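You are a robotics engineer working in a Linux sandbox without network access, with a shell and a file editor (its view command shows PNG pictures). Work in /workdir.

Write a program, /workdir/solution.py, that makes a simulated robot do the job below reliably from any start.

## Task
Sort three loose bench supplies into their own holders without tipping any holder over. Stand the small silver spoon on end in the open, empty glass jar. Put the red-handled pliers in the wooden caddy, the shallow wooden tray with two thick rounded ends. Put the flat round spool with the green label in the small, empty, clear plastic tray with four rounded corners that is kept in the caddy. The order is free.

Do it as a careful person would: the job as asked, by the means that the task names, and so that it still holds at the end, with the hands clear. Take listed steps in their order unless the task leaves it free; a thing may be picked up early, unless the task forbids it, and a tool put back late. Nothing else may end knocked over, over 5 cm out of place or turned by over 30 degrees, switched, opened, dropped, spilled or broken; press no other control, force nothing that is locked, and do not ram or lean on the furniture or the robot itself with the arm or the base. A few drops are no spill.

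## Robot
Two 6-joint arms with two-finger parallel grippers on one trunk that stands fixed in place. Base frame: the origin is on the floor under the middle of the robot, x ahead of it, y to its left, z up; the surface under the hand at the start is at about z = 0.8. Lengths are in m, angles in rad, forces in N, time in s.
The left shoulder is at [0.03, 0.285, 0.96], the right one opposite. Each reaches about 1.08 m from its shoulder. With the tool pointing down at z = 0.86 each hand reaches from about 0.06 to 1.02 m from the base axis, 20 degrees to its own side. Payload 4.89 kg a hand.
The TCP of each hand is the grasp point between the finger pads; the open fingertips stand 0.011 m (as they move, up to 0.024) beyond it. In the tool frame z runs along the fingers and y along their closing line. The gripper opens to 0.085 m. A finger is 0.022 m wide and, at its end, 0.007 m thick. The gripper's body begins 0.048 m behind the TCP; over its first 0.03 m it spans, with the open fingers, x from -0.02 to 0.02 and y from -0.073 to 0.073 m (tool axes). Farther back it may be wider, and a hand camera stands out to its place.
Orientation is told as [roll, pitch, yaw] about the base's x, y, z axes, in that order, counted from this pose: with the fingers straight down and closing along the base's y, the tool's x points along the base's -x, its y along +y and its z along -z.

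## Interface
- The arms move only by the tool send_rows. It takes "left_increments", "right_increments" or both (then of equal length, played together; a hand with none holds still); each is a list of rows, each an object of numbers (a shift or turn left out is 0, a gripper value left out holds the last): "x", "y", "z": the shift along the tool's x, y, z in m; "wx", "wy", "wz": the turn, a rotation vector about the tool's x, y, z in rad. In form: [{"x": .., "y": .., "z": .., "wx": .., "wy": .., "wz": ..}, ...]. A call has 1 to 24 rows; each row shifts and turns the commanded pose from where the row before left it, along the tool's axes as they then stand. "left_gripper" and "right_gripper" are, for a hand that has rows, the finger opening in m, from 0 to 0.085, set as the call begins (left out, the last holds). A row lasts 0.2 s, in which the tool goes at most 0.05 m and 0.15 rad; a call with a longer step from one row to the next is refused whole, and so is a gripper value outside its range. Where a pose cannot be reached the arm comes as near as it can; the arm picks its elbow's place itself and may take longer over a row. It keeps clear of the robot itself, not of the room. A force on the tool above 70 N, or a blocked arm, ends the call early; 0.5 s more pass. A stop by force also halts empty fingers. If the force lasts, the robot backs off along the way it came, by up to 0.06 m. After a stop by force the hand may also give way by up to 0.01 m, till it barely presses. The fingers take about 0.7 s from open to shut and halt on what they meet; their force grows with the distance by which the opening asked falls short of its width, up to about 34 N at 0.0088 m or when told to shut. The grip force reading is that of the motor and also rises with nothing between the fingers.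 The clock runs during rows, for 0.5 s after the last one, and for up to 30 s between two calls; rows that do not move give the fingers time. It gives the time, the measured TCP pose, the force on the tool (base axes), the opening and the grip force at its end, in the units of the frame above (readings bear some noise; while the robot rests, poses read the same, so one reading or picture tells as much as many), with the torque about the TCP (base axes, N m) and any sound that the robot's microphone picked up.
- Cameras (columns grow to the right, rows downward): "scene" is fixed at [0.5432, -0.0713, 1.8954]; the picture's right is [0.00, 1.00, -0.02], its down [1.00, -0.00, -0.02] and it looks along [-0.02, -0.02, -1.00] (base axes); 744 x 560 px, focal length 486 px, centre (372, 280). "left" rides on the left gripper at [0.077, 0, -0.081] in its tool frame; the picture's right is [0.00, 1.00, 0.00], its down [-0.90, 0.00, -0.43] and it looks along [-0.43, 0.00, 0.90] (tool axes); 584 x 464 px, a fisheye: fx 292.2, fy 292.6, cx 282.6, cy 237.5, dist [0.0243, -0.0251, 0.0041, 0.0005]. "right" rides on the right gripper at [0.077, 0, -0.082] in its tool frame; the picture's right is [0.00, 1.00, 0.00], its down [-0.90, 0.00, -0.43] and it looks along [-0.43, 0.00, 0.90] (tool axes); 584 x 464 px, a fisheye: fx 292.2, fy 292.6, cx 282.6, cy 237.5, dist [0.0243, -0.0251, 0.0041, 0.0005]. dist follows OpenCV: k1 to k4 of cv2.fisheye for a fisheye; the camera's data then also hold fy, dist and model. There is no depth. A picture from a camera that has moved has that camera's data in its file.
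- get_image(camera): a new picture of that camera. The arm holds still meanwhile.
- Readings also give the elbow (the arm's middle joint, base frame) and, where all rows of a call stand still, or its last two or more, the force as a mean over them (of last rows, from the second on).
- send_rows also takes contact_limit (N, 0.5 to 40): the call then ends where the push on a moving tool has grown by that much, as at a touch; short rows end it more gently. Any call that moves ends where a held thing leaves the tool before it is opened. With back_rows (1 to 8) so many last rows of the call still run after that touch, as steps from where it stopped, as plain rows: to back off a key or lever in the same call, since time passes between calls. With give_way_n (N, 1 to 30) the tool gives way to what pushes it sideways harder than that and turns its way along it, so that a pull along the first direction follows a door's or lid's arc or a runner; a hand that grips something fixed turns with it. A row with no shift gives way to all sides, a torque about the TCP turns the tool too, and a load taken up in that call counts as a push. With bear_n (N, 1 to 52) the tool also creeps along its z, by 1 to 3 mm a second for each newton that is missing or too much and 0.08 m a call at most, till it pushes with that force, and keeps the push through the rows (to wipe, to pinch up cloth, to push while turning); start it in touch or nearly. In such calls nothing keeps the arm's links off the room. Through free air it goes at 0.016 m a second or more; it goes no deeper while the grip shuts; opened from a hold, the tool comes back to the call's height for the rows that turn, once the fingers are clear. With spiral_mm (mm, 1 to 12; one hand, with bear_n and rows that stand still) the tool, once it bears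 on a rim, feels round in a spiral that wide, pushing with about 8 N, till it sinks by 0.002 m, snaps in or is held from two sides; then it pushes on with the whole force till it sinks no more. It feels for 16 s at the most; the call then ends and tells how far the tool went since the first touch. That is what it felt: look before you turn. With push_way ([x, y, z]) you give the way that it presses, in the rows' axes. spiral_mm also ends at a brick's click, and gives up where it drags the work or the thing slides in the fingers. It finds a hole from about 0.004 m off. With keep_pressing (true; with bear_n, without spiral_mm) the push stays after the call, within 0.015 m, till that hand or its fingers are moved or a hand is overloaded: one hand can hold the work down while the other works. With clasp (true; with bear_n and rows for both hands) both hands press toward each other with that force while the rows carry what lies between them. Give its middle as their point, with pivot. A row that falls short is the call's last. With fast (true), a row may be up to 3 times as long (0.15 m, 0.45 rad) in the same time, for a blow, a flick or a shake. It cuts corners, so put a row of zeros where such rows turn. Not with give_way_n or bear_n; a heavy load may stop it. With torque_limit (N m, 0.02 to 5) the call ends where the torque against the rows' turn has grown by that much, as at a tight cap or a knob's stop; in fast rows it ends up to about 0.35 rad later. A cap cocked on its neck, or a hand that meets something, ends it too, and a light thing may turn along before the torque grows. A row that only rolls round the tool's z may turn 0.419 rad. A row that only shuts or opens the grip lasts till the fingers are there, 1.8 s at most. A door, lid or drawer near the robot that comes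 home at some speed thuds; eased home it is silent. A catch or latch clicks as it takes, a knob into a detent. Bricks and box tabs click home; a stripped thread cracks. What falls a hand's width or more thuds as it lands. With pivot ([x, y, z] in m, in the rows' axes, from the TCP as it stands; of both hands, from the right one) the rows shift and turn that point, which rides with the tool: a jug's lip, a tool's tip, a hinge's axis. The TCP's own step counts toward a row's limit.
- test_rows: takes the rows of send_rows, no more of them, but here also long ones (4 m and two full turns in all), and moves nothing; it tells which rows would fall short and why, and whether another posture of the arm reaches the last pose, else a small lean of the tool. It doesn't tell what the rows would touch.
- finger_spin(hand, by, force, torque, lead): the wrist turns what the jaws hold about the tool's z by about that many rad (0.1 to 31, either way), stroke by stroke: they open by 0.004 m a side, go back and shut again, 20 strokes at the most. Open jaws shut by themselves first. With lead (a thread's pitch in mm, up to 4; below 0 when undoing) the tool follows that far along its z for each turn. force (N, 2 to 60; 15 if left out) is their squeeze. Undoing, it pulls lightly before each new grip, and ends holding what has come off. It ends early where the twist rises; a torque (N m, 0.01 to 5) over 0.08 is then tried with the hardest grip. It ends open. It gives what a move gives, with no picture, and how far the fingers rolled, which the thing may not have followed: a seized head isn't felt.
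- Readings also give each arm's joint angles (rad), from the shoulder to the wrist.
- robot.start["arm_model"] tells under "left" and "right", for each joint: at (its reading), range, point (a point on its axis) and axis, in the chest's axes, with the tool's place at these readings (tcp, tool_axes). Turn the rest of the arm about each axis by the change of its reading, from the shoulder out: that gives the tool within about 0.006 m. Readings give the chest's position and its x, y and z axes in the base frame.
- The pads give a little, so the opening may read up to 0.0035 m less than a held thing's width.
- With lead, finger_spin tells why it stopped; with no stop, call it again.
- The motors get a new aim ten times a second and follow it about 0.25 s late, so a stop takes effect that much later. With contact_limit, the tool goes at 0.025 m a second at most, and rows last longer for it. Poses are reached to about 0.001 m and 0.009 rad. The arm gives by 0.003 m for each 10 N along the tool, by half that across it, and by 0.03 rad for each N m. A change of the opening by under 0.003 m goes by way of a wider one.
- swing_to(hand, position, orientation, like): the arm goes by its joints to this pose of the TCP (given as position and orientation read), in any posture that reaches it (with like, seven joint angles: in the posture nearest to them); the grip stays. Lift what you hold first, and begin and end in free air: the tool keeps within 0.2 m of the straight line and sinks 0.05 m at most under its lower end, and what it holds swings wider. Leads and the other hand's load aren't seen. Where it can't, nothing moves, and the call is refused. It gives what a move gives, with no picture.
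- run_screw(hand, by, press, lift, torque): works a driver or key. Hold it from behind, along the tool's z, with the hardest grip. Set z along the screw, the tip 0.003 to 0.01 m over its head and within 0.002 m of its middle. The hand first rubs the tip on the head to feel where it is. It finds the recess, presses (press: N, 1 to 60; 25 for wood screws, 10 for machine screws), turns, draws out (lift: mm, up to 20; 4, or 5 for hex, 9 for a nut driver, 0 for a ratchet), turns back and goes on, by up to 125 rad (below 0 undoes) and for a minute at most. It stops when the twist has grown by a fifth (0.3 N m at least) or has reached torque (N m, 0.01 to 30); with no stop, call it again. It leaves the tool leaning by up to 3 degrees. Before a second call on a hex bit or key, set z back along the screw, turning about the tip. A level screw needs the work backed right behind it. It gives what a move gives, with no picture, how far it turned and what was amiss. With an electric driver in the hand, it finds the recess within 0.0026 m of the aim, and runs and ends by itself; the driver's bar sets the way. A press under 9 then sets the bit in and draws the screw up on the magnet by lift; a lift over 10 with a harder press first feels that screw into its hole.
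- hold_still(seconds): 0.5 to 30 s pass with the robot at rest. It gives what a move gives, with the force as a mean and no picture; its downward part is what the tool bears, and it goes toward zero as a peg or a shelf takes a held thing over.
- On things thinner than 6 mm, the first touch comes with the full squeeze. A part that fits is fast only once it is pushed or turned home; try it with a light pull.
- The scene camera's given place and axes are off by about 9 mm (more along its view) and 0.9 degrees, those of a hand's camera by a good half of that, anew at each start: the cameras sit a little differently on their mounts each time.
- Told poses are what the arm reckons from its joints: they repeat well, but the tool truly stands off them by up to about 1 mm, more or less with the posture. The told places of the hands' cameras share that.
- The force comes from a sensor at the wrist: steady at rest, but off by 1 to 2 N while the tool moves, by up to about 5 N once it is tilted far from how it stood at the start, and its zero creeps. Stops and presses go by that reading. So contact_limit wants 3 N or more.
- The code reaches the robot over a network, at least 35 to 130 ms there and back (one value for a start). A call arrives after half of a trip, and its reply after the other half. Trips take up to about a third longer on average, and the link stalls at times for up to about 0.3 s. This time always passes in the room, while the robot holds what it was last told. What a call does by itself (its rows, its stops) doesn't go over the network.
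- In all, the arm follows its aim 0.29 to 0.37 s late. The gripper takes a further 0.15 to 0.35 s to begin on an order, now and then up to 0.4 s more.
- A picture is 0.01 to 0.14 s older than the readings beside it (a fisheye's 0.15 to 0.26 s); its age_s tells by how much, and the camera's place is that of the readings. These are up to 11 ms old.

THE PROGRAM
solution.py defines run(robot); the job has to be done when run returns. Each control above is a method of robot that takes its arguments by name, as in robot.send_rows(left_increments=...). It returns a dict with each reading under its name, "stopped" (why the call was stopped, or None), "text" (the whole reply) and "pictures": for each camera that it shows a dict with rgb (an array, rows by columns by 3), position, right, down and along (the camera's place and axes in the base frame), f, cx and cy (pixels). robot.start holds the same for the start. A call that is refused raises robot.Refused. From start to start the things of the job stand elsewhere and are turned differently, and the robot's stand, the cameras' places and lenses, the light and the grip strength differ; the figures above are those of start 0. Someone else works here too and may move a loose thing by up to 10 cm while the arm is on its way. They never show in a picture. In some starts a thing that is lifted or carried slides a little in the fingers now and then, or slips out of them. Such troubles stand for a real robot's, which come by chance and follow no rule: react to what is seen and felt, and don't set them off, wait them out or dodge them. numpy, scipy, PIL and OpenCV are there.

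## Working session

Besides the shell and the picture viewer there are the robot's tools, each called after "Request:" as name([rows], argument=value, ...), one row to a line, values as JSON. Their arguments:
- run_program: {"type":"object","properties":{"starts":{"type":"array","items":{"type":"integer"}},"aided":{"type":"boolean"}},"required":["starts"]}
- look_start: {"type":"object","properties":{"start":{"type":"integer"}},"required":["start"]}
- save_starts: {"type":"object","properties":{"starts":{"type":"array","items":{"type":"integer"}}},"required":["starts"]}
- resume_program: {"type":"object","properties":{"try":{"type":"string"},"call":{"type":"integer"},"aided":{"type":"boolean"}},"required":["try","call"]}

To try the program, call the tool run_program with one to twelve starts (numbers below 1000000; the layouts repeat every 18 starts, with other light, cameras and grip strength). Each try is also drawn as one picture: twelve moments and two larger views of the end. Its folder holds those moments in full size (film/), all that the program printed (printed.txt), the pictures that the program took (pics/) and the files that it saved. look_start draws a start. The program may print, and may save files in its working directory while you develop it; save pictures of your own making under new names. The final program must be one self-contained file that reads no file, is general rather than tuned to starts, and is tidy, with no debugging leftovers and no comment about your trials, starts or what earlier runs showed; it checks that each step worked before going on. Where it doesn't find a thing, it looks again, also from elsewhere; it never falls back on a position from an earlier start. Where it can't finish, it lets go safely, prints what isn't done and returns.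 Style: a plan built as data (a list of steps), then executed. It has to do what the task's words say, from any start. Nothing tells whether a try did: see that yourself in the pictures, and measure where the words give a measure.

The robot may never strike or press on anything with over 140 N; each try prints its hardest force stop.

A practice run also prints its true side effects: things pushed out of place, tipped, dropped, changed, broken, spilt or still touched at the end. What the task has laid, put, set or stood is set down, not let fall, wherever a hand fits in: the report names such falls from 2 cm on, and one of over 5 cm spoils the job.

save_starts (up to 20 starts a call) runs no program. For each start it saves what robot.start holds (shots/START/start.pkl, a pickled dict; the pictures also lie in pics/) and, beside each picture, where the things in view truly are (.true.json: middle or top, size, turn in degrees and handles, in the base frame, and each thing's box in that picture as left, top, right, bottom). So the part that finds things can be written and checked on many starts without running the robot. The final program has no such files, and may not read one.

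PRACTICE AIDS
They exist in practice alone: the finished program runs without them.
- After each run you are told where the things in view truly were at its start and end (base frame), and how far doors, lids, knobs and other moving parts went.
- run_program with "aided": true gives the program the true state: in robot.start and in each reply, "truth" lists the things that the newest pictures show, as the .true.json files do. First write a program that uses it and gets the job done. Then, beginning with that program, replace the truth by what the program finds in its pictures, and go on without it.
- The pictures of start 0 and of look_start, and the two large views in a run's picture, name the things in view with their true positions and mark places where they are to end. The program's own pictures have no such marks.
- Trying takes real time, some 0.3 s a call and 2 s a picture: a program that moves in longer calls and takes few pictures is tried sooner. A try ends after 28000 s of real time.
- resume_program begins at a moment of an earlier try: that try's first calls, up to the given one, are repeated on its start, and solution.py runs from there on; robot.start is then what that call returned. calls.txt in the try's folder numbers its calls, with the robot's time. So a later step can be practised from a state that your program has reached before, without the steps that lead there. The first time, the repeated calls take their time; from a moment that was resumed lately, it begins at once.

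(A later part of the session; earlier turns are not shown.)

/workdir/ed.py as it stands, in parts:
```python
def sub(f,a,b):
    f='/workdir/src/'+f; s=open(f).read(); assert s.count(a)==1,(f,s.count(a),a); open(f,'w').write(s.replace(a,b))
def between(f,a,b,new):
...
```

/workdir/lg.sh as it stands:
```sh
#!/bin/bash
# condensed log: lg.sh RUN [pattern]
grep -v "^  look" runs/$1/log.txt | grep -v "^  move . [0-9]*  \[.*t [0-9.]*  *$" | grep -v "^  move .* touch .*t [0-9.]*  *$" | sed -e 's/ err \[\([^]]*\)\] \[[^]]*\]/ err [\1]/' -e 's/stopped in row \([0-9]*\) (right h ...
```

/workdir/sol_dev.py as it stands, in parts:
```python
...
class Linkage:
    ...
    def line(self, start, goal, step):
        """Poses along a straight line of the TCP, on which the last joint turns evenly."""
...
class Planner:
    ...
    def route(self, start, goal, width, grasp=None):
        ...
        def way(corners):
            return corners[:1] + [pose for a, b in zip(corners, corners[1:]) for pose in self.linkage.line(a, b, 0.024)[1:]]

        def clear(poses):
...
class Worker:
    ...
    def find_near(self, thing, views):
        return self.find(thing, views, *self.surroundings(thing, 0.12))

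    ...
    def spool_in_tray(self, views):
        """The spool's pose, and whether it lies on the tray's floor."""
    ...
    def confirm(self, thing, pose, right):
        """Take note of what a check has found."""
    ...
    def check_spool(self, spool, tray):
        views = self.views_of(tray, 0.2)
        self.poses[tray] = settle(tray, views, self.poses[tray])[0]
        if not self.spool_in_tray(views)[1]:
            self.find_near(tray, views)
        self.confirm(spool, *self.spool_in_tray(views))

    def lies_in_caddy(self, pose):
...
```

```bash
cd /workdir; cat > /tmp/e5.py <<'E'
import sys; sys.path.insert(0,'/workdir')
from ed import *
sub('80_work.py','''        if not self.spool_in_tray(views)[1]:
            self.find_near(tray, views)
        self.confirm(spool, *self.spool_in_tray(views))
''','''        pose, seated = self.spool_in_tray(views)
        if not seated and self.find_near(tray, views):
            pose, seated = self.spool_in_tray(views)
        self.confirm(spool, pose, seated)
''')
sub('70_plan.py','''            return corners[:1] + [pose for a, b in zip(corners, corners[1:]) for pose in self.linkage.line(a, b, 0.024)[1:]]
''','''            lines = [self.linkage.line(a, b, 0.024)[1:] for a, b in zip(corners, corners[1:])]
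            return sum(lines, corners[:1])
''')
E
python3 /tmp/e5.py; ./build.sh; cp sol_dev.py solution.py; python3 -m pyflakes sol_dev.py 2>&1 | head
```

```text
python3.13: No module named pyflakes
```

Request:
run_program(starts=[83,84,85,86,87,88,89,90,91,92,93,94], aided=true)

```text
start 83: the program ran to its end; ended at 302 s after 185 calls; force stops 0; side effects: none; picture: runs/025_start83/film.png
truly, at the start (base frame, m): bead spoon middle [0.482, -0.23, 0.807], turned -165.0 degrees; empty bead jar middle [0.661, -0.222, 0.839], turned -110.0 degrees; pliers middle [0.775, -0.145, 0.808], turned 79.0 degrees; wooden caddy middle [0.521, 0.126, 0.828], turned 83.0 degrees; stretch cord spool middle [0.439, -0.137, 0.806], turned 35.0 degrees; clear spool tray middle [0.573, 0.038, 0.812], turned 83.0 degrees; glue carton middle [0.601, 0.165, 0.818], turned 83.0 degrees; ultrasonic cleaner plug middle [0.408, -0.3, 0.885], turned 90.0 degrees; marked zip packet middle [0.694, 0.231, 0.817], turned 136.0 degrees; bead reamer middle [0.566, 0.187, 0.81], turned 82.0 degrees; leaf charm middle [0.722, 0.154, 0.812], turned 94.0 degrees; tangle of findings middle [0.719, 0.179, 0.807], turned 90.0 degrees; square glass bead middle [0.754, 0.257, 0.826], turned 164.0 degrees; tweezer leg middle [0.517, 0.217, 0.809], turned to -0.0 degrees (shut 0.0, open 2.0); beading wire spool middle [0.541, 0.109, 0.812], turned 32.0 degrees; tangle of chain middle [0.72, 0.141, 0.807], turned 90.0 degrees
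truly, at the end (base frame, m): bead spoon middle [0.671, -0.221, 0.865], turned -179.0 degrees; empty bead jar middle [0.661, -0.222, 0.839], turned -110.0 degrees; pliers middle [0.464, 0.15, 0.813], turned -96.0 degrees; wooden caddy middle [0.521, 0.125, 0.828], turned 83.0 degrees; stretch cord spool middle [0.573, 0.038, 0.812], turned -59.0 degrees; clear spool tray middle [0.573, 0.038, 0.812], turned 83.0 degrees; ultrasonic cleaner plug middle [0.408, -0.3, 0.885], turned 90.0 degrees; cleaner lid middle [0.681, -0.35, 0.916], turned to -0.0 degrees (shut 0.0, open 100.0); needle case cap middle [0.629, -0.038, 0.818], turned 83.0 degrees; ultrasonic cleaner cord middle [0.496, -0.328, 0.811]; clear thread spool middle [0.496, 0.038, 0.81], turned 90.0 degrees; ultrasonic cleaner middle [0.697, -0.35, 0.855], turned 90.0 degrees; spool plug middle [0.489, 0.085, 0.811], turned 90.0 degrees; beading wire spool middle [0.541, 0.109, 0.812], turned 32.0 degrees; UV resin lamp plug middle [0.408, 0.61, 0.885], turned 90.0 degrees; cleaner start key middle [0.781, -0.35, 0.854], slid to -0.0 (shut 0.0, open 0.002)
truly, parts that move: tweezer leg turns from 0 (shut) to 2 (open) degrees: -0 at the start, -0 to 0.4 on the way, 0 at the end; cleaner lid turns from 0 (shut) to 100 (open) degrees: -0 at the start, -0 to -0 on the way, -0 at the end; cleaner start key slides from 0 (shut) to 2 (open) mm: -0 at the start, -0 to -0 on the way, -0 at the end

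start 84: the program ran to its end; ended at 496 s after 293 calls; force stops 0; side effects: none; picture: runs/025_start84/film.png
truly, at the start (base frame, m): bead spoon middle [0.43, -0.1, 0.807], turned 90.0 degrees; empty bead jar middle [0.627, -0.093, 0.839], turned -68.0 degrees; pliers middle [0.832, -0.027, 0.808], turned -176.0 degrees; wooden caddy middle [0.521, 0.176, 0.828], turned 83.0 degrees; stretch cord spool middle [0.516, -0.172, 0.806], turned -108.0 degrees; clear spool tray middle [0.573, 0.088, 0.812], turned 83.0 degrees; ultrasonic cleaner plug middle [0.408, -0.25, 0.885], turned 90.0 degrees; cleaner lid middle [0.681, -0.3, 0.916], turned to -0.0 degrees (shut 0.0, open 100.0); glue carton middle [0.601, 0.215, 0.818], turned 83.0 degrees; bead reamer middle [0.566, 0.237, 0.81], turned 82.0 degrees; marked zip packet middle [0.694, 0.281, 0.817], turned 136.0 degrees; tweezer leg middle [0.517, 0.267, 0.809], turned to -0.0 degrees (shut 0.0, open 2.0); steel tweezers middle [0.522, 0.268, 0.806], turned 16.0 degrees; beading wire spool middle [0.541, 0.159, 0.812], turned 32.0 degrees; square glass bead middle [0.754, 0.307, 0.826], turned 164.0 degrees; leaf charm middle [0.722, 0.204, 0.812], turned 94.0 degrees
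truly, at the end (base frame, m): bead spoon middle [0.618, -0.087, 0.865], turned -28.0 degrees; empty bead jar middle [0.627, -0.093, 0.839], turned -68.0 degrees; pliers middle [0.464, 0.201, 0.813], turned -91.0 degrees; wooden caddy middle [0.521, 0.175, 0.828], turned 83.0 degrees; stretch cord spool middle [0.572, 0.088, 0.812], turned 139.0 degrees; clear spool tray middle [0.573, 0.088, 0.812], turned 83.0 degrees; cleaner lid middle [0.681, -0.3, 0.916], turned to -0.0 degrees (shut 0.0, open 100.0); ultrasonic cleaner plug middle [0.408, -0.25, 0.885], turned 90.0 degrees; ultrasonic cleaner cord middle [0.496, -0.278, 0.811]; ultrasonic cleaner middle [0.697, -0.3, 0.855], turned 90.0 degrees; needle case cap middle [0.628, 0.012, 0.818], turned 83.0 degrees; cleaner start key middle [0.781, -0.3, 0.854], slid to -0.0 (shut 0.0, open 0.002); clear thread spool middle [0.496, 0.088, 0.81], turned 90.0 degrees; UV resin lamp plug middle [0.408, 0.66, 0.885], turned 90.0 degrees; spool plug middle [0.489, 0.135, 0.811], turned 90.0 degrees; beading wire spool middle [0.541, 0.159, 0.812], turned 32.0 degrees
truly, parts that move: cleaner lid turns from 0 (shut) to 100 (open) degrees: -0 at the start, -0 to -0 on the way, -0 at the end; tweezer leg turns from 0 (shut) to 2 (open) degrees: -0 at the start, -0 to 0.6 on the way, 0 at the end; cleaner start key slides from 0 (shut) to 2 (open) mm: -0 at the start, -0 to -0 on the way, -0 at the end
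stand the spoon in the jar: the spoon slipped out of the fingers
stand the spoon in the jar: the spoon slipped out of the fingers
stand the spoon in the jar: the spoon slipped out of the fingers
stand the spoon in the jar: the spoon slipped out of the fingers

start 85: the program ran to its end; ended at 668 s after 349 calls; force stops 0; side effects: none; picture: runs/025_start85/film.png
truly, at the start (base frame, m): bead spoon middle [0.455, -0.148, 0.807], turned 0.0 degrees; empty bead jar middle [0.776, -0.208, 0.839], turned 160.0 degrees; pliers middle [1.024, -0.079, 0.808], turned 5.0 degrees; wooden caddy middle [0.571, 0.126, 0.828], turned 83.0 degrees; stretch cord spool middle [0.665, -0.187, 0.806], turned 121.0 degrees; clear spool tray middle [0.623, 0.038, 0.812], turned 83.0 degrees; cleaner lid middle [0.731, -0.35, 0.916], turned to -0.0 degrees (shut 0.0, open 100.0); ultrasonic cleaner plug middle [0.458, -0.3, 0.885], turned 90.0 degrees; beading wire spool middle [0.591, 0.109, 0.812], turned 32.0 degrees; spool plug middle [0.539, 0.085, 0.811], turned 90.0 degrees; tweezer leg middle [0.567, 0.217, 0.809], turned to -0.0 degrees (shut 0.0, open 2.0); bead reamer middle [0.616, 0.187, 0.81], turned 82.0 degrees; steel tweezers middle [0.572, 0.219, 0.806], turned 16.0 degrees; glue carton middle [0.651, 0.165, 0.818], turned 83.0 degrees; ultrasonic cleaner cord middle [0.546, -0.328, 0.811]; ultrasonic cleaner middle [0.747, -0.35, 0.855], turned 90.0 degrees
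truly, at the end (base frame, m): bead spoon middle [0.792, -0.216, 0.871], turned 152.0 degrees; empty bead jar middle [0.776, -0.208, 0.839], turned 160.0 degrees; pliers middle [0.507, 0.118, 0.813], turned -112.0 degrees; wooden caddy middle [0.571, 0.126, 0.828], turned 83.0 degrees; stretch cord spool middle [0.624, 0.038, 0.812], turned 65.0 degrees; clear spool tray middle [0.624, 0.037, 0.812], turned 83.0 degrees; ultrasonic cleaner plug middle [0.458, -0.3, 0.885], turned 90.0 degrees; cleaner lid middle [0.731, -0.35, 0.916], turned to -0.0 degrees (shut 0.0, open 100.0); needle case cap middle [0.679, -0.038, 0.818], turned 83.0 degrees; ultrasonic cleaner cord middle [0.546, -0.328, 0.811]; clear thread spool middle [0.546, 0.039, 0.81], turned 90.0 degrees; spool plug middle [0.539, 0.085, 0.811], turned 90.0 degrees; ultrasonic cleaner middle [0.747, -0.35, 0.855], turned 90.0 degrees; UV resin lamp plug middle [0.458, 0.61, 0.885], turned 90.0 degrees; beading wire spool middle [0.598, 0.11, 0.812], turned 34.0 degrees; cleaner start key middle [0.831, -0.35, 0.854], slid to -0.0 (shut 0.0, open 0.002)
truly, parts that move: cleaner lid turns from 0 (shut) to 100 (open) degrees: -0 at the start, -0 to -0 on the way, -0 at the end; tweezer leg turns from 0 (shut) to 2 (open) degrees: -0 at the start, -0 to -0 on the way, -0 at the end; cleaner start key slides from 0 (shut) to 2 (open) mm: -0 at the start, -0 to -0 on the way, -0 at the end
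stand the spoon in the jar: the spoon slipped out of the fingers
stand the spoon in the jar: the fingers did not shut well on the spoon
stand the spoon in the jar: the fingers did not shut well on the spoon
stand the spoon in the jar: the fingers did not shut well on the spoon
stand the spoon in the jar: the fingers did not shut well on the spoon
stand the spoon in the jar: the fingers did not shut well on the spoon
stand the spoon in the jar: the fingers did not shut well on the spoon
stand the spoon in the jar: the fingers did not shut well on the spoon

start 86: the program ran to its end; ended at 332 s after 200 calls; force stops 0; side effects: none; picture: runs/025_start86/film.png
truly, at the start (base frame, m): bead spoon middle [0.48, -0.15, 0.807], turned 90.0 degrees; empty bead jar middle [0.699, -0.13, 0.839], turned -179.0 degrees; pliers middle [0.945, -0.112, 0.808], turned -29.0 degrees; wooden caddy middle [0.571, 0.126, 0.828], turned 83.0 degrees; stretch cord spool middle [0.612, -0.162, 0.806], turned -152.0 degrees; clear spool tray middle [0.623, 0.038, 0.812], turned 83.0 degrees; cleaner lid middle [0.731, -0.35, 0.916], turned to -0.0 degrees (shut 0.0, open 100.0); ultrasonic cleaner plug middle [0.458, -0.3, 0.885], turned 90.0 degrees; ultrasonic cleaner cord middle [0.546, -0.328, 0.811]; ultrasonic cleaner middle [0.747, -0.35, 0.855], turned 90.0 degrees; beading wire spool middle [0.591, 0.109, 0.812], turned 32.0 degrees; spool plug middle [0.539, 0.085, 0.811], turned 90.0 degrees; cleaner start key middle [0.831, -0.35, 0.854], slid to -0.0 (shut 0.0, open 0.002); glue carton middle [0.651, 0.165, 0.818], turned 83.0 degrees; bead reamer middle [0.616, 0.187, 0.81], turned 82.0 degrees; tweezer leg middle [0.567, 0.217, 0.809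], turned to -0.0 degrees (shut 0.0, open 2.0)
truly, at the end (base frame, m): bead spoon middle [0.693, -0.121, 0.865], turned -47.0 degrees; empty bead jar middle [0.699, -0.13, 0.839], turned -179.0 degrees; pliers middle [0.509, 0.146, 0.813], turned -117.0 degrees; wooden caddy middle [0.57, 0.125, 0.828], turned 83.0 degrees; stretch cord spool middle [0.623, 0.038, 0.812], turned 144.0 degrees; clear spool tray middle [0.623, 0.038, 0.812], turned 83.0 degrees; ultrasonic cleaner plug middle [0.458, -0.3, 0.885], turned 90.0 degrees; cleaner lid middle [0.731, -0.35, 0.916], turned to -0.0 degrees (shut 0.0, open 100.0); needle case cap middle [0.678, -0.038, 0.818], turned 83.0 degrees; ultrasonic cleaner cord middle [0.546, -0.328, 0.811]; clear thread spool middle [0.546, 0.038, 0.81], turned 90.0 degrees; spool plug middle [0.539, 0.085, 0.811], turned 90.0 degrees; ultrasonic cleaner middle [0.747, -0.35, 0.855], turned 90.0 degrees; UV resin lamp plug middle [0.458, 0.61, 0.885], turned 90.0 degrees; beading wire spool middle [0.591, 0.109, 0.812], turned 32.0 degrees; cleaner start key middle [0.831, -0.35, 0.854], slid to -0.0 (shut 0.0, open 0.002)
truly, parts that move: cleaner lid turns from 0 (shut) to 100 (open) degrees: -0 at the start, -0 to -0 on the way, -0 at the end; cleaner start key slides from 0 (shut) to 2 (open) mm: -0 at the start, -0 to -0 on the way, -0 at the end; tweezer leg turns from 0 (shut) to 2 (open) degrees: -0 at the start, -0 to -0 on the way, -0 at the end
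put the spool in the clear tray: no spool between the fingers

start 87: the program ran to its end; ended at 337 s after 208 calls; force stops 0; side effects: none; picture: runs/025_start87/film.png
truly, at the start (base frame, m): bead spoon middle [0.547, -0.163, 0.807], turned -168.0 degrees; empty bead jar middle [0.792, -0.197, 0.839], turned -112.0 degrees; pliers middle [0.914, -0.187, 0.808], turned 120.0 degrees; wooden caddy middle [0.571, 0.076, 0.828], turned 83.0 degrees; stretch cord spool middle [0.549, -0.262, 0.806], turned -15.0 degrees; clear spool tray middle [0.623, -0.012, 0.812], turned 83.0 degrees; ultrasonic cleaner plug middle [0.458, -0.35, 0.885], turned 90.0 degrees; cleaner lid middle [0.731, -0.4, 0.916], turned to -0.0 degrees (shut 0.0, open 100.0); ultrasonic cleaner cord middle [0.546, -0.378, 0.811]; tweezer leg middle [0.567, 0.167, 0.809], turned to -0.0 degrees (shut 0.0, open 2.0); steel tweezers middle [0.572, 0.169, 0.806], turned 16.0 degrees; bead reamer middle [0.616, 0.137, 0.81], turned 82.0 degrees; glue carton middle [0.651, 0.115, 0.818], turned 83.0 degrees; beading wire spool middle [0.591, 0.059, 0.812], turned 32.0 degrees; small glue bottle middle [0.651, 0.123, 0.815], turned 160.0 degrees; spool plug middle [0.539, 0.035, 0.811], turned 90.0 degrees
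truly, at the end (base frame, m): bead spoon middle [0.808, -0.205, 0.871], turned 151.0 degrees; empty bead jar middle [0.792, -0.197, 0.839], turned -112.0 degrees; pliers middle [0.511, 0.1, 0.813], turned -96.0 degrees; wooden caddy middle [0.571, 0.076, 0.828], turned 83.0 degrees; stretch cord spool middle [0.622, -0.011, 0.812], turned -144.0 degrees; clear spool tray middle [0.623, -0.012, 0.812], turned 83.0 degrees; ultrasonic cleaner plug middle [0.458, -0.35, 0.885], turned 90.0 degrees; clear thread spool middle [0.547, -0.011, 0.81], turned 90.0 degrees; spool plug middle [0.539, 0.035, 0.811], turned 90.0 degrees; cleaner lid middle [0.731, -0.4, 0.916], turned to -0.0 degrees (shut 0.0, open 100.0); beading wire spool middle [0.591, 0.059, 0.812], turned 32.0 degrees; ultrasonic cleaner cord middle [0.546, -0.378, 0.811]; UV resin lamp plug middle [0.458, 0.56, 0.885], turned 90.0 degrees; glue carton middle [0.651, 0.115, 0.818], turned 83.0 degrees; ultrasonic cleaner middle [0.747, -0.4, 0.855], turned 90.0 degrees; bead reamer middle [0.616, 0.137, 0.81], turned 82.0 degrees
truly, parts that move: cleaner lid turns from 0 (shut) to 100 (open) degrees: -0 at the start, -0 to -0 on the way, -0 at the end; tweezer leg turns from 0 (shut) to 2 (open) degrees: -0 at the start, -0 to 0.2 on the way, 0 at the end; cleaner start key slides from 0 (shut) to 2 (open) mm: -0 at the start, -0 to -0 on the way, -0 at the end; felt polishing wheel turns from -3600 (shut) to 3600 (open) degrees: -3600 at the start, -3600 to -3600 on the way, -3600 at the end

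start 88: the program ran to its end; ended at 447 s after 271 calls; force stops 0; side effects: none; picture: runs/025_start88/film.png
truly, at the start (base frame, m): bead spoon middle [0.257, -0.101, 0.807], turned 27.0 degrees; empty bead jar middle [0.499, -0.142, 0.839], turned 162.0 degrees; pliers middle [0.604, -0.097, 0.808], turned -87.0 degrees; wooden caddy middle [0.371, 0.176, 0.828], turned 83.0 degrees; stretch cord spool middle [0.395, -0.141, 0.806], turned 26.0 degrees; clear spool tray middle [0.423, 0.088, 0.812], turned 83.0 degrees; cleaner lid middle [0.531, -0.3, 0.916], turned to -0.0 degrees (shut 0.0, open 100.0); ultrasonic cleaner middle [0.547, -0.3, 0.855], turned 90.0 degrees; leaf charm middle [0.572, 0.204, 0.812], turned 94.0 degrees; glue carton middle [0.451, 0.215, 0.818], turned 83.0 degrees; marked zip packet middle [0.544, 0.281, 0.817], turned 136.0 degrees; tangle of chain middle [0.57, 0.191, 0.807], turned 90.0 degrees; tangle of findings middle [0.569, 0.229, 0.807], turned 90.0 degrees; teardrop blank middle [0.608, 0.165, 0.812], turned 28.0 degrees; tangle of chain middle [0.588, 0.167, 0.807], turned 90.0 degrees; cleaner start key middle [0.631, -0.3, 0.854], slid to -0.0 (shut 0.0, open 0.002)
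truly, at the end (base frame, m): bead spoon middle [0.514, -0.151, 0.872], turned 148.0 degrees; empty bead jar middle [0.499, -0.142, 0.839], turned 162.0 degrees; pliers middle [0.312, 0.2, 0.813], turned -94.0 degrees; wooden caddy middle [0.371, 0.175, 0.828], turned 83.0 degrees; stretch cord spool middle [0.422, 0.088, 0.812], turned -51.0 degrees; clear spool tray middle [0.423, 0.088, 0.812], turned 83.0 degrees; cleaner lid middle [0.531, -0.3, 0.916], turned to -0.0 degrees (shut 0.0, open 100.0); cleaner start key middle [0.631, -0.3, 0.854], slid to -0.0 (shut 0.0, open 0.002); ultrasonic cleaner middle [0.547, -0.3, 0.855], turned 90.0 degrees; needle case cap middle [0.479, 0.012, 0.818], turned 83.0 degrees; ultrasonic cleaner plug middle [0.258, -0.25, 0.885], turned 90.0 degrees; silver cuff middle [0.778, -0.235, 0.816], turned 0.0 degrees; ultrasonic cleaner cord middle [0.346, -0.278, 0.811]; long packet of beads middle [0.697, 0.039, 0.803], turned 93.0 degrees; repair tray middle [0.8, -0.3, 0.807], turned 90.0 degrees; UV lamp start key middle [0.53, 0.695, 0.892], slid to -0.0 (shut 0.0, open 0.002)
truly, parts that move: cleaner lid turns from 0 (shut) to 100 (open) degrees: -0 at the start, -0 to -0 on the way, -0 at the end; cleaner start key slides from 0 (shut) to 2 (open) mm: -0 at the start, -0 to -0 on the way, -0 at the end; UV lamp start key slides from 0 (shut) to 2 (open) mm: -0 at the start, -0 to -0 on the way, -0 at the end; tweezer leg turns from 0 (shut) to 2 (open) degrees: -0 at the start, -0 to 0.1 on the way, 0 at the end
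stand the spoon in the jar: the spoon slipped out of the fingers

start 89: the program ran to its end; ended at 348 s after 207 calls; force stops 0; side effects: none; picture: runs/025_start89/film.png
truly, at the start (base frame, m): bead spoon middle [0.322, -0.204, 0.807], turned -14.0 degrees; empty bead jar middle [0.435, -0.079, 0.839], turned 118.0 degrees; pliers middle [0.646, -0.063, 0.808], turned -171.0 degrees; wooden caddy middle [0.371, 0.176, 0.828], turned 83.0 degrees; stretch cord spool middle [0.309, -0.101, 0.806], turned -98.0 degrees; clear spool tray middle [0.423, 0.088, 0.812], turned 83.0 degrees; cleaner lid middle [0.531, -0.3, 0.916], turned to -0.0 degrees (shut 0.0, open 100.0); ultrasonic cleaner middle [0.547, -0.3, 0.855], turned 90.0 degrees; leaf charm middle [0.572, 0.204, 0.812], turned 94.0 degrees; square glass bead middle [0.604, 0.307, 0.826], turned 164.0 degrees; marked zip packet middle [0.544, 0.281, 0.817], turned 136.0 degrees; tangle of chain middle [0.57, 0.191, 0.807], turned 90.0 degrees; teardrop blank middle [0.608, 0.165, 0.812], turned 28.0 degrees; tangle of findings middle [0.569, 0.229, 0.807], turned 90.0 degrees; tangle of findings middle [0.598, 0.227, 0.807], turned 90.0 degrees; cleaner start key middle [0.631, -0.3, 0.854], slid to -0.0 (shut 0.0, open 0.002)
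truly, at the end (base frame, m): bead spoon middle [0.445, -0.083, 0.865], turned 160.0 degrees; empty bead jar middle [0.435, -0.079, 0.839], turned 118.0 degrees; pliers middle [0.315, 0.206, 0.813], turned -98.0 degrees; wooden caddy middle [0.371, 0.176, 0.828], turned 83.0 degrees; stretch cord spool middle [0.421, 0.086, 0.812], turned -180.0 degrees; clear spool tray middle [0.423, 0.088, 0.812], turned 83.0 degrees; cleaner lid middle [0.531, -0.3, 0.916], turned to -0.0 degrees (shut 0.0, open 100.0); cleaner start key middle [0.631, -0.3, 0.854], slid to -0.0 (shut 0.0, open 0.002); ultrasonic cleaner middle [0.547, -0.3, 0.855], turned 90.0 degrees; needle case cap middle [0.479, 0.012, 0.818], turned 83.0 degrees; ultrasonic cleaner plug middle [0.258, -0.25, 0.885], turned 90.0 degrees; silver cuff middle [0.778, -0.235, 0.816], turned 0.0 degrees; ultrasonic cleaner cord middle [0.346, -0.278, 0.811]; long packet of beads middle [0.697, 0.039, 0.803], turned 93.0 degrees; repair tray middle [0.8, -0.3, 0.807], turned 90.0 degrees; UV lamp start key middle [0.53, 0.695, 0.892], slid to -0.0 (shut 0.0, open 0.002)
truly, parts that move: cleaner lid turns from 0 (shut) to 100 (open) degrees: -0 at the start, -0 to -0 on the way, -0 at the end; cleaner start key slides from 0 (shut) to 2 (open) mm: -0 at the start, -0 to -0 on the way, -0 at the end; UV lamp start key slides from 0 (shut) to 2 (open) mm: -0 at the start, -0 to -0 on the way, -0 at the end; tweezer leg turns from 0 (shut) to 2 (open) degrees: -0 at the start, -0 to 1 on the way, 0.1 at the end

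start 90: the program ran to its end; ended at 757 s after 394 calls; force stops 0; side effects: none; picture: runs/025_start90/film.png
truly, at the start (base frame, m): bead spoon middle [0.499, -0.236, 0.807], turned -15.0 degrees; empty bead jar middle [0.64, -0.203, 0.839], turned 142.0 degrees; pliers middle [0.879, -0.19, 0.808], turned 176.0 degrees; wooden caddy middle [0.521, 0.126, 0.828], turned 83.0 degrees; stretch cord spool middle [0.447, -0.14, 0.806], turned 78.0 degrees; clear spool tray middle [0.573, 0.038, 0.812], turned 83.0 degrees; cleaner lid middle [0.681, -0.35, 0.916], turned to -0.0 degrees (shut 0.0, open 100.0); ultrasonic cleaner middle [0.697, -0.35, 0.855], turned 90.0 degrees; cleaner start key middle [0.781, -0.35, 0.854], slid to -0.0 (shut 0.0, open 0.002); beading wire spool middle [0.541, 0.109, 0.812], turned 32.0 degrees; spool plug middle [0.489, 0.085, 0.811], turned 90.0 degrees; clear thread spool middle [0.497, 0.038, 0.81], turned 90.0 degrees; glue carton middle [0.601, 0.165, 0.818], turned 83.0 degrees; small glue bottle middle [0.601, 0.173, 0.815], turned 160.0 degrees; bead reamer middle [0.566, 0.187, 0.81], turned 82.0 degrees; beaded bangle middle [0.66, -0.51, 0.804], turned 90.0 degrees
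truly, at the end (base frame, m): bead spoon middle [0.648, -0.211, 0.865], turned 140.0 degrees; empty bead jar middle [0.64, -0.204, 0.839], turned 142.0 degrees; pliers middle [0.464, 0.144, 0.813], turned -101.0 degrees; wooden caddy middle [0.521, 0.126, 0.828], turned 83.0 degrees; stretch cord spool middle [0.573, 0.04, 0.812], turned -6.0 degrees; clear spool tray middle [0.573, 0.038, 0.812], turned 83.0 degrees; ultrasonic cleaner plug middle [0.408, -0.3, 0.885], turned 90.0 degrees; cleaner lid middle [0.681, -0.35, 0.916], turned to -0.0 degrees (shut 0.0, open 100.0); needle case cap middle [0.629, -0.038, 0.818], turned 83.0 degrees; ultrasonic cleaner cord middle [0.496, -0.328, 0.811]; clear thread spool middle [0.497, 0.039, 0.81], turned 90.0 degrees; ultrasonic cleaner middle [0.697, -0.35, 0.855], turned 90.0 degrees; spool plug middle [0.489, 0.085, 0.811], turned 90.0 degrees; UV resin lamp plug middle [0.408, 0.61, 0.885], turned 90.0 degrees; beading wire spool middle [0.541, 0.109, 0.812], turned 32.0 degrees; cleaner start key middle [0.781, -0.35, 0.854], slid to -0.0 (shut 0.0, open 0.002)
truly, parts that move: cleaner lid turns from 0 (shut) to 100 (open) degrees: -0 at the start, -0 to -0 on the way, -0 at the end; cleaner start key slides from 0 (shut) to 2 (open) mm: -0 at the start, -0 to -0 on the way, -0 at the end; felt polishing wheel turns from -3600 (shut) to 3600 (open) degrees: -3600 at the start, -3600 to -3600 on the way, -3600 at the end; tweezer leg turns from 0 (shut) to 2 (open) degrees: -0 at the start, -0 to 1.6 on the way, 0.1 at the end
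put the pliers in the caddy: the fingers met something over the pliers
put the pliers in the caddy: the pliers slipped out of the fingers
stand the spoon in the jar: the spoon slipped out of the fingers
stand the spoon in the jar: the spoon slipped out of the fingers
stand the spoon in the jar: the spoon slipped out of the fingers
stand the spoon in the jar: no spoon seen in the holder

start 91: the program ran to its end; ended at 317 s after 186 calls; force stops 0; side effects: none; picture: runs/025_start91/film.png
truly, at the start (base frame, m): bead spoon middle [0.455, -0.198, 0.807], turned -13.0 degrees; empty bead jar middle [0.798, -0.191, 0.839], turned 20.0 degrees; pliers middle [0.924, -0.104, 0.808], turned 7.0 degrees; wooden caddy middle [0.571, 0.126, 0.828], turned 83.0 degrees; stretch cord spool middle [0.621, -0.159, 0.806], turned 177.0 degrees; clear spool tray middle [0.623, 0.038, 0.812], turned 83.0 degrees; ultrasonic cleaner plug middle [0.458, -0.3, 0.885], turned 90.0 degrees; beading wire spool middle [0.591, 0.109, 0.812], turned 32.0 degrees; spool plug middle [0.539, 0.085, 0.811], turned 90.0 degrees; bead reamer middle [0.616, 0.187, 0.81], turned 82.0 degrees; tweezer leg middle [0.567, 0.217, 0.809], turned to -0.0 degrees (shut 0.0, open 2.0); glue carton middle [0.651, 0.165, 0.818], turned 83.0 degrees; steel tweezers middle [0.572, 0.218, 0.806], turned 16.0 degrees; clear thread spool middle [0.547, 0.038, 0.81], turned 90.0 degrees; cleaner lid middle [0.731, -0.35, 0.916], turned to -0.0 degrees (shut 0.0, open 100.0); marked zip packet middle [0.744, 0.231, 0.817], turned 136.0 degrees
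truly, at the end (base frame, m): bead spoon middle [0.808, -0.19, 0.865], turned -173.0 degrees; empty bead jar middle [0.798, -0.191, 0.839], turned 20.0 degrees; pliers middle [0.51, 0.157, 0.813], turned -96.0 degrees; wooden caddy middle [0.571, 0.126, 0.828], turned 83.0 degrees; stretch cord spool middle [0.623, 0.038, 0.812], turned 109.0 degrees; clear spool tray middle [0.623, 0.038, 0.812], turned 83.0 degrees; ultrasonic cleaner plug middle [0.458, -0.3, 0.885], turned 90.0 degrees; cleaner lid middle [0.731, -0.35, 0.916], turned to -0.0 degrees (shut 0.0, open 100.0); needle case cap middle [0.679, -0.038, 0.818], turned 83.0 degrees; ultrasonic cleaner cord middle [0.546, -0.328, 0.811]; clear thread spool middle [0.547, 0.038, 0.81], turned 90.0 degrees; spool plug middle [0.539, 0.085, 0.811], turned 90.0 degrees; ultrasonic cleaner middle [0.747, -0.35, 0.855], turned 90.0 degrees; UV resin lamp plug middle [0.458, 0.61, 0.885], turned 90.0 degrees; beading wire spool middle [0.591, 0.109, 0.812], turned 32.0 degrees; cleaner start key middle [0.831, -0.35, 0.854], slid to -0.0 (shut 0.0, open 0.002)
truly, parts that move: tweezer leg turns from 0 (shut) to 2 (open) degrees: -0 at the start, -0 to 0.5 on the way, 0 at the end; cleaner lid turns from 0 (shut) to 100 (open) degrees: -0 at the start, -0 to -0 on the way, -0 at the end; cleaner start key slides from 0 (shut) to 2 (open) mm: -0 at the start, -0 to -0 on the way, -0 at the end

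start 92: the program ran to its end; ended at 378 s after 223 calls; force stops 0; side effects: none; picture: runs/025_start92/film.png
truly, at the start (base frame, m): bead spoon middle [0.288, -0.143, 0.807], turned 116.0 degrees; empty bead jar middle [0.471, -0.133, 0.839], turned -52.0 degrees; pliers middle [0.802, -0.052, 0.808], turned 8.0 degrees; wooden caddy middle [0.371, 0.176, 0.828], turned 83.0 degrees; stretch cord spool middle [0.581, -0.124, 0.806], turned -77.0 degrees; clear spool tray middle [0.423, 0.088, 0.812], turned 83.0 degrees; cleaner lid middle [0.531, -0.3, 0.916], turned to -0.0 degrees (shut 0.0, open 100.0); ultrasonic cleaner middle [0.547, -0.3, 0.855], turned 90.0 degrees; cleaner start key middle [0.631, -0.3, 0.854], slid to -0.0 (shut 0.0, open 0.002); ultrasonic cleaner plug middle [0.258, -0.25, 0.885], turned 90.0 degrees; leaf charm middle [0.572, 0.204, 0.812], turned 94.0 degrees; teardrop blank middle [0.608, 0.165, 0.812], turned 28.0 degrees; tangle of chain middle [0.57, 0.191, 0.807], turned 90.0 degrees; glue carton middle [0.451, 0.215, 0.818], turned 83.0 degrees; tangle of chain middle [0.588, 0.167, 0.807], turned 90.0 degrees; tangle of findings middle [0.6, 0.185, 0.807], turned 90.0 degrees
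truly, at the end (base frame, m): bead spoon middle [0.48, -0.138, 0.865], turned 151.0 degrees; empty bead jar middle [0.471, -0.133, 0.839], turned -52.0 degrees; pliers middle [0.311, 0.201, 0.813], turned -97.0 degrees; wooden caddy middle [0.371, 0.175, 0.828], turned 83.0 degrees; stretch cord spool middle [0.423, 0.089, 0.812], turned -56.0 degrees; clear spool tray middle [0.423, 0.088, 0.812], turned 83.0 degrees; cleaner lid middle [0.531, -0.3, 0.916], turned to -0.0 degrees (shut 0.0, open 100.0); cleaner start key middle [0.631, -0.3, 0.854], slid to -0.0 (shut 0.0, open 0.002); ultrasonic cleaner middle [0.547, -0.3, 0.855], turned 90.0 degrees; needle case cap middle [0.479, 0.012, 0.818], turned 83.0 degrees; silver cuff middle [0.778, -0.235, 0.816], turned 0.0 degrees; ultrasonic cleaner plug middle [0.258, -0.25, 0.885], turned 90.0 degrees; ultrasonic cleaner cord middle [0.346, -0.278, 0.811]; long packet of beads middle [0.697, 0.039, 0.803], turned 93.0 degrees; repair tray middle [0.8, -0.3, 0.807], turned 90.0 degrees; flower brooch middle [0.828, -0.295, 0.81], turned 90.0 degrees
truly, parts that move: cleaner lid turns from 0 (shut) to 100 (open) degrees: -0 at the start, -0 to -0 on the way, -0 at the end; cleaner start key slides from 0 (shut) to 2 (open) mm: -0 at the start, -0 to -0 on the way, -0 at the end; UV lamp start key slides from 0 (shut) to 2 (open) mm: -0 at the start, -0 to -0 on the way, -0 at the end; tweezer leg turns from 0 (shut) to 2 (open) degrees: -0 at the start, -0 to 0.5 on the way, 0 at the end
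put the spool in the clear tray: no spool between the fingers

start 93: the program ran to its end; ended at 458 s after 267 calls; force stops 0; side effects: none; picture: runs/025_start93/film.png
truly, at the start (base frame, m): bead spoon middle [0.409, -0.054, 0.807], turned 176.0 degrees; empty bead jar middle [0.62, -0.121, 0.839], turned -15.0 degrees; pliers middle [0.92, -0.079, 0.808], turned 131.0 degrees; wooden caddy middle [0.521, 0.176, 0.828], turned 83.0 degrees; stretch cord spool middle [0.509, -0.159, 0.806], turned -53.0 degrees; clear spool tray middle [0.573, 0.088, 0.812], turned 83.0 degrees; ultrasonic cleaner plug middle [0.408, -0.25, 0.885], turned 90.0 degrees; beading wire spool middle [0.541, 0.159, 0.812], turned 32.0 degrees; cleaner lid middle [0.681, -0.3, 0.916], turned to -0.0 degrees (shut 0.0, open 100.0); spool plug middle [0.489, 0.135, 0.811], turned 90.0 degrees; glue carton middle [0.601, 0.215, 0.818], turned 83.0 degrees; clear thread spool middle [0.497, 0.088, 0.81], turned 90.0 degrees; bead reamer middle [0.566, 0.237, 0.81], turned 82.0 degrees; tweezer leg middle [0.517, 0.267, 0.809], turned to -0.0 degrees (shut 0.0, open 2.0); steel tweezers middle [0.522, 0.268, 0.806], turned 16.0 degrees; needle case cap middle [0.629, 0.012, 0.818], turned 83.0 degrees
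truly, at the end (base frame, m): bead spoon middle [0.611, -0.117, 0.865], turned -24.0 degrees; empty bead jar middle [0.62, -0.121, 0.839], turned -16.0 degrees; pliers middle [0.457, 0.201, 0.813], turned -100.0 degrees; wooden caddy middle [0.52, 0.175, 0.828], turned 83.0 degrees; stretch cord spool middle [0.573, 0.089, 0.812], turned -102.0 degrees; clear spool tray middle [0.573, 0.087, 0.812], turned 83.0 degrees; ultrasonic cleaner plug middle [0.408, -0.25, 0.885], turned 90.0 degrees; cleaner lid middle [0.681, -0.3, 0.916], turned to -0.0 degrees (shut 0.0, open 100.0); ultrasonic cleaner cord middle [0.496, -0.278, 0.811]; needle case cap middle [0.628, 0.011, 0.818], turned 83.0 degrees; ultrasonic cleaner middle [0.697, -0.3, 0.855], turned 90.0 degrees; cleaner start key middle [0.781, -0.3, 0.854], slid to -0.0 (shut 0.0, open 0.002); clear thread spool middle [0.496, 0.088, 0.81], turned 90.0 degrees; UV resin lamp plug middle [0.408, 0.66, 0.885], turned 90.0 degrees; spool plug middle [0.489, 0.135, 0.811], turned 90.0 degrees; beading wire spool middle [0.541, 0.159, 0.812], turned 32.0 degrees
truly, parts that move: cleaner lid turns from 0 (shut) to 100 (open) degrees: -0 at the start, -0 to -0 on the way, -0 at the end; tweezer leg turns from 0 (shut) to 2 (open) degrees: -0 at the start, -0 to 0.6 on the way, 0 at the end; cleaner start key slides from 0 (shut) to 2 (open) mm: -0 at the start, -0 to -0 on the way, -0 at the end
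put the spool in the clear tray: no spool between the fingers
put the pliers in the caddy: the pliers cannot be put in as it is held

start 94: the program ran to its end; ended at 321 s after 185 calls; force stops 0; side effects: none; picture: runs/025_start94/film.png
truly, at the start (base frame, m): bead spoon middle [0.275, -0.148, 0.807], turned -42.0 degrees; empty bead jar middle [0.411, -0.181, 0.839], turned 0.0 degrees; pliers middle [0.754, -0.071, 0.808], turned -21.0 degrees; wooden caddy middle [0.371, 0.176, 0.828], turned 83.0 degrees; stretch cord spool middle [0.453, -0.09, 0.806], turned -138.0 degrees; clear spool tray middle [0.423, 0.088, 0.812], turned 83.0 degrees; cleaner lid middle [0.531, -0.3, 0.916], turned to -0.0 degrees (shut 0.0, open 100.0); cleaner start key middle [0.631, -0.3, 0.854], slid to -0.0 (shut 0.0, open 0.002); ultrasonic cleaner middle [0.547, -0.3, 0.855], turned 90.0 degrees; glue carton middle [0.451, 0.215, 0.818], turned 83.0 degrees; leaf charm middle [0.572, 0.204, 0.812], turned 94.0 degrees; marked zip packet middle [0.544, 0.281, 0.817], turned 136.0 degrees; small glue bottle middle [0.451, 0.223, 0.815], turned 160.0 degrees; tangle of chain middle [0.57, 0.191, 0.807], turned 90.0 degrees; tangle of findings middle [0.569, 0.229, 0.807], turned 90.0 degrees; water jug middle [0.68, -0.48, 0.872], turned -180.0 degrees
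truly, at the end (base frame, m): bead spoon middle [0.427, -0.188, 0.871], turned 153.0 degrees; empty bead jar middle [0.411, -0.181, 0.839], turned 0.0 degrees; pliers middle [0.312, 0.204, 0.813], turned -98.0 degrees; wooden caddy middle [0.371, 0.176, 0.828], turned 83.0 degrees; stretch cord spool middle [0.423, 0.088, 0.812], turned 105.0 degrees; clear spool tray middle [0.423, 0.088, 0.812], turned 83.0 degrees; cleaner lid middle [0.531, -0.3, 0.916], turned to -0.0 degrees (shut 0.0, open 100.0); cleaner start key middle [0.631, -0.3, 0.854], slid to -0.0 (shut 0.0, open 0.002); ultrasonic cleaner middle [0.547, -0.3, 0.855], turned 90.0 degrees; needle case cap middle [0.479, 0.012, 0.818], turned 83.0 degrees; ultrasonic cleaner plug middle [0.258, -0.25, 0.885], turned 90.0 degrees; silver cuff middle [0.778, -0.235, 0.816], turned 0.0 degrees; ultrasonic cleaner cord middle [0.346, -0.278, 0.811]; long packet of beads middle [0.697, 0.039, 0.803], turned 93.0 degrees; repair tray middle [0.8, -0.3, 0.807], turned 90.0 degrees; water jug middle [0.68, -0.48, 0.872], turned -180.0 degrees
truly, parts that move: cleaner lid turns from 0 (shut) to 100 (open) degrees: -0 at the start, -0 to -0 on the way, -0 at the end; cleaner start key slides from 0 (shut) to 2 (open) mm: -0 at the start, -0 to -0 on the way, -0 at the end; felt polishing wheel turns from -3600 (shut) to 3600 (open) degrees: -3600 at the start, -3600 to -3600 on the way, -3600 at the end; UV lamp start key slides from 0 (shut) to 2 (open) mm: -0 at the start, -0 to -0 on the way, -0 at the end; tweezer leg turns from 0 (shut) to 2 (open) degrees: -0 at the start, -0 to 0.1 on the way, 0.1 at the end
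```

```bash
cd /workdir; cp sol_v18.py solution.py; ./lg.sh 025_start85 | sed -n "/fetch \['spoon/,\$p" | grep -v "grasp options\|propped\|^==\| rise\|grip 0.0" | cut -c1-120 | head -75
```

```text
 grasp spoon 0.7 [-21.8 0 27.1] [180 -19 -0.] 0.024 True
 find spoon 1 [(0.4, '[455.8 -147.9 800.] [0 0 -1.4]')] [0.4, 0.36, 0.3, 0.28, 0.28, 0.27, 0.2, 0.14] moved 2.4
 bottom 0.41 [-0.7 0.8 0.] [0 0 -0.1]
 grip 0 -> 0.0076 41.6 F [-1.0, 0.7, 0.2] t 238.6 
 TRUE spoon (0.455, -0.147, 0.807) -1.0 1 (0.8, 0.814) in tool [14 -1 25.]
 taken [-0.4 -0.1 -0.] [0 0 -0.4]
!! the spoon slipped out of the fingers
 TRUE spoon (0.417, -0.147, 0.803) 10.0 6 (0.789, 0.817) in tool [32 14 152.]
 find spoon 2 [(0.46, '[418.1 -147.4 800.] [0 0 8.7]')] [0.46, 0.25, 0.2, 0.18, 0.1, 0.05] moved 26.6
 grasp spoon 0.7 [-21.8 0 27.1] [180 -19 -0.] 0.024 True
 find spoon 1 [(0.46, '[417.9 -147.9 800.] [0 0 10.1]')] [0.46, 0.42, 0.33, 0.3, 0.24, 0.19, 0.08] moved 2.1
 bottom 0.38 [0 0.6 0.] [0 0 0.1]
 grip 0 -> 0.0 31.5 F [-1.4, 0.9, 1.9] t 283.5 
!! the fingers did not shut well on the spoon
 TRUE spoon (0.418, -0.157, 0.803) 13.0 5 (0.79, 0.817) in tool [21 -8 149.]
 find spoon 2 [(0.44, '[418.3 -157.4 800.] [0 0 11.7]')] [0.44, 0.19, 0.11, 0.1, 0.06, 0.05, 0.02] moved 13.0
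 grasp spoon 5.1 [-26.8 0.2 27.1] [180 -19 -4.] 0.024 True
 find spoon 1 [(0.44, '[418.4 -157.8 800.] [0 0 12.4]')] [0.44, 0.4, 0.32, 0.3, 0.28, 0.24, 0.24, 0.2] moved 1.2
 bottom 0.42 [0.6 -0.5 0.] [0 0 0.5]
 grip 0 -> 0.0 32.1 F [-1.0, 0.6, 0.2] t 327.4 
!! the fingers did not shut well on the spoon
 TRUE spoon (0.415, -0.152, 0.803) -4.0 6 (0.789, 0.817) in tool [14 6 148.]
 find spoon 2 [(0.4, '[422.2 -152.6 800.] [0 0 -3.4]')] [0.4, 0.25, 0.2, 0.19, 0.04, -0.08] moved 24.3
 grasp spoon 0.7 [-21.8 0 27.1] [180 -19 -0.] 0.024 True
 find spoon 1 [(0.44, '[415.9 -152.6 800.] [0 0 -3.]')] [0.44, 0.4, 0.31, 0.31, 0.28, 0.24, 0.1] moved 6.3
 bottom 0.45 [-3.3 0.2 0.] [0 0 -0.9]
 grip 0 -> 0.0 34.3 F [-1.5, 1.2, 1.3] t 369.5 LEFT row 1
!! the fingers did not shut well on the spoon
 TRUE spoon (0.415, -0.167, 0.803) -3.0 7 (0.788, 0.817) in tool [27 -11 150.]
 find spoon 2 [(0.39, '[421.1 -167 800.] [0 0 -2.7]')] [0.39, 0.26, 0.17, 0.15, 0.11, 0.07, -0.08] moved 15.7
 grasp spoon 0.7 [-21.8 0 27.1] [180 -19 -0.] 0.024 True
 find spoon 1 [(0.46, '[415.2 -167 800.] [0 0 -3.9]')] [0.46, 0.42, 0.32, 0.31, 0.22, 0.22, 0.2, 0.13] moved 6.4
 bottom 0.46 [-2.9 -0.5 0.] [0 0 -0.4]
 grip 0 -> 0.0 31.7 F [-2.8, 0.6, 4.0] t 410.6 
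!! the fingers did not shut well on the spoon
 TRUE spoon (0.414, -0.168, 0.802) -10.0 7 (0.787, 0.818) in tool [19 2 149.]
 find spoon 2 [(0.38, '[419.7 -168.3 800.] [0 0 -10.5]')] [0.38, 0.25, 0.17, 0.14, 0.12, 0.06, 0.04] moved 9.8
 grasp spoon 9.7 [-10.8 0 27.1] [180 -19 -0.] 0.024 False
 find spoon 1 [(0.46, '[414.1 -168.7 800.] [0 0 -10.3]')] [0.46, 0.42, 0.32, 0.31, 0.22, 0.17, 0.16, 0.14] moved 5.7
 bottom 0.47 [-1.9 -0.4 0.] [0 0 0.6]
 move r 2 touch [0.4059 -0.1664 0.826] err [-0.2 0.7 0.9] w 0.024 F [-0.2, 0.0, -0.1] t 446.7 TOUCH
 grip 0 -> 0.0 33.3 F [-1.5, -0.1, 2.1] t 448.2 LEFT row 1
!! the fingers did not shut well on the spoon
 TRUE spoon (0.412, -0.176, 0.802) -4.0 8 (0.786, 0.818) in tool [23 -3 150.]
 find spoon 2 [(0.44, '[412.6 -175.6 800.] [0 0 -6.5]')] [0.44, 0.25, 0.13, 0.11, 0.05] moved 12.3
 grasp spoon 3.3 [-26.8 0 27.1] [180 -19 -0.] 0.024 True
 find spoon 1 [(0.44, '[412 -176.6 800.] [0 0 -4.3]')] [0.44, 0.4, 0.31, 0.24, 0.22, 0.21, 0.18, 0.13] moved 3.7
 bottom 0.43 [0.4 -0.1 0.] [0 0 0.2]
 grip 0 -> 0.0 33.8 F [-0.3, 0.2, -0.8] t 485.8 
!! the fingers did not shut well on the spoon
 find spoon 2 [(0.38, '[418.6 -176.3 800.] [0 0 -3.6]')] [0.38, 0.26, 0.21, 0.2, 0.18, 0.03] moved 7.1
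 grasp spoon 10.3 [-33.8 0 27.1] [180 -19 -0.] 0.024 True
 find spoon 1 [(0.45, '[412 -176.4 800.] [0 0 -4.5]')] [0.45, 0.41, 0.32, 0.24, 0.21, 0.21, 0.21, 0.19] moved 6.9
 bottom 0.41 [-3.6 -0.2 0.] [0 0 -0.7]
 grip 0 -> 0.0 34.1 F [-0.5, 0.0, -0.6] t 525.2 
!! the fingers did not shut well on the spoon
 seated 0.7 [1.4 0.9 -0.4] [-0.1 1 -0.]
 check spool [625.1 37.2 805.6] [-0.1 1 -0.] True
 rating 0.51 [-16.4 56 8.3] [1.7 -2 164.1]
 check pliers [514.2 115.2 808.3] [1.7 -2 -112.5] True
 find spoon 2 [(0.38, '[417.6 -176 800.] [0 0 -5.5]')] [0.38, 0.23, 0.2, 0.16, 0.09, 0.03] moved 3.1
 grasp spoon 11.5 [1.1 0 26.9] [180 -33 -0.] 0.024 False
 find spoon 1 [(0.42, '[412.7 -176.4 800.] [0 0 -5.2]')] [0.42, 0.38, 0.3, 0.28, 0.26, 0.26, 0.24, 0.18] moved 5.0
 bottom 0.46 [-2.9 -0.2 0.] [0 0 0.1]
 move r 2 touch [0.4162 -0.1764 0.8261] err [0 0.2 1.2] w 0.024 F [-0.7, 0.8, -0.3] t 577.0 TOUCH
 grip 0 -> 0.0056 40.0 F [-0.8, 1.0, 0.6] t 578.5 
 TRUE spoon (0.412, -0.175, 0.802) -6.0 7 (0.786, 0.817) in tool [-17 -1 18.]
 taken [-2.7 0 -0.] [0 0 -0.2]
 TRUE spoon (0.386, -0.172, 0.842) -6.0 7 (0.826, 0.857) in tool [-17 -1 18.]
 held spoon 0.29 0.3 change [-0.4 -0.3 0.2] [0.2 -0.2 0.2]
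 aside [489.6 -161.2 800.] [0 0 136.1]
 TRUE spoon (0.488, -0.16, 0.842) 136.0 7 (0.827, 0.858) in tool [-15 0 20.]
 held spoon 0.45 0.48 change [-0.8 0.2 1.7] [0 -1.4 -0.3]
 move r 5 touch [0.4873 -0.1592 0.8303] err [0.4 -0.3 6.4] w 0.0056 F [-0.3, -0.6, 1.5] t 599.8 TOUCH
 grasp spoon 0.7 [-21.8 0 27.1] [180 -19 -0.] 0.024 True
```

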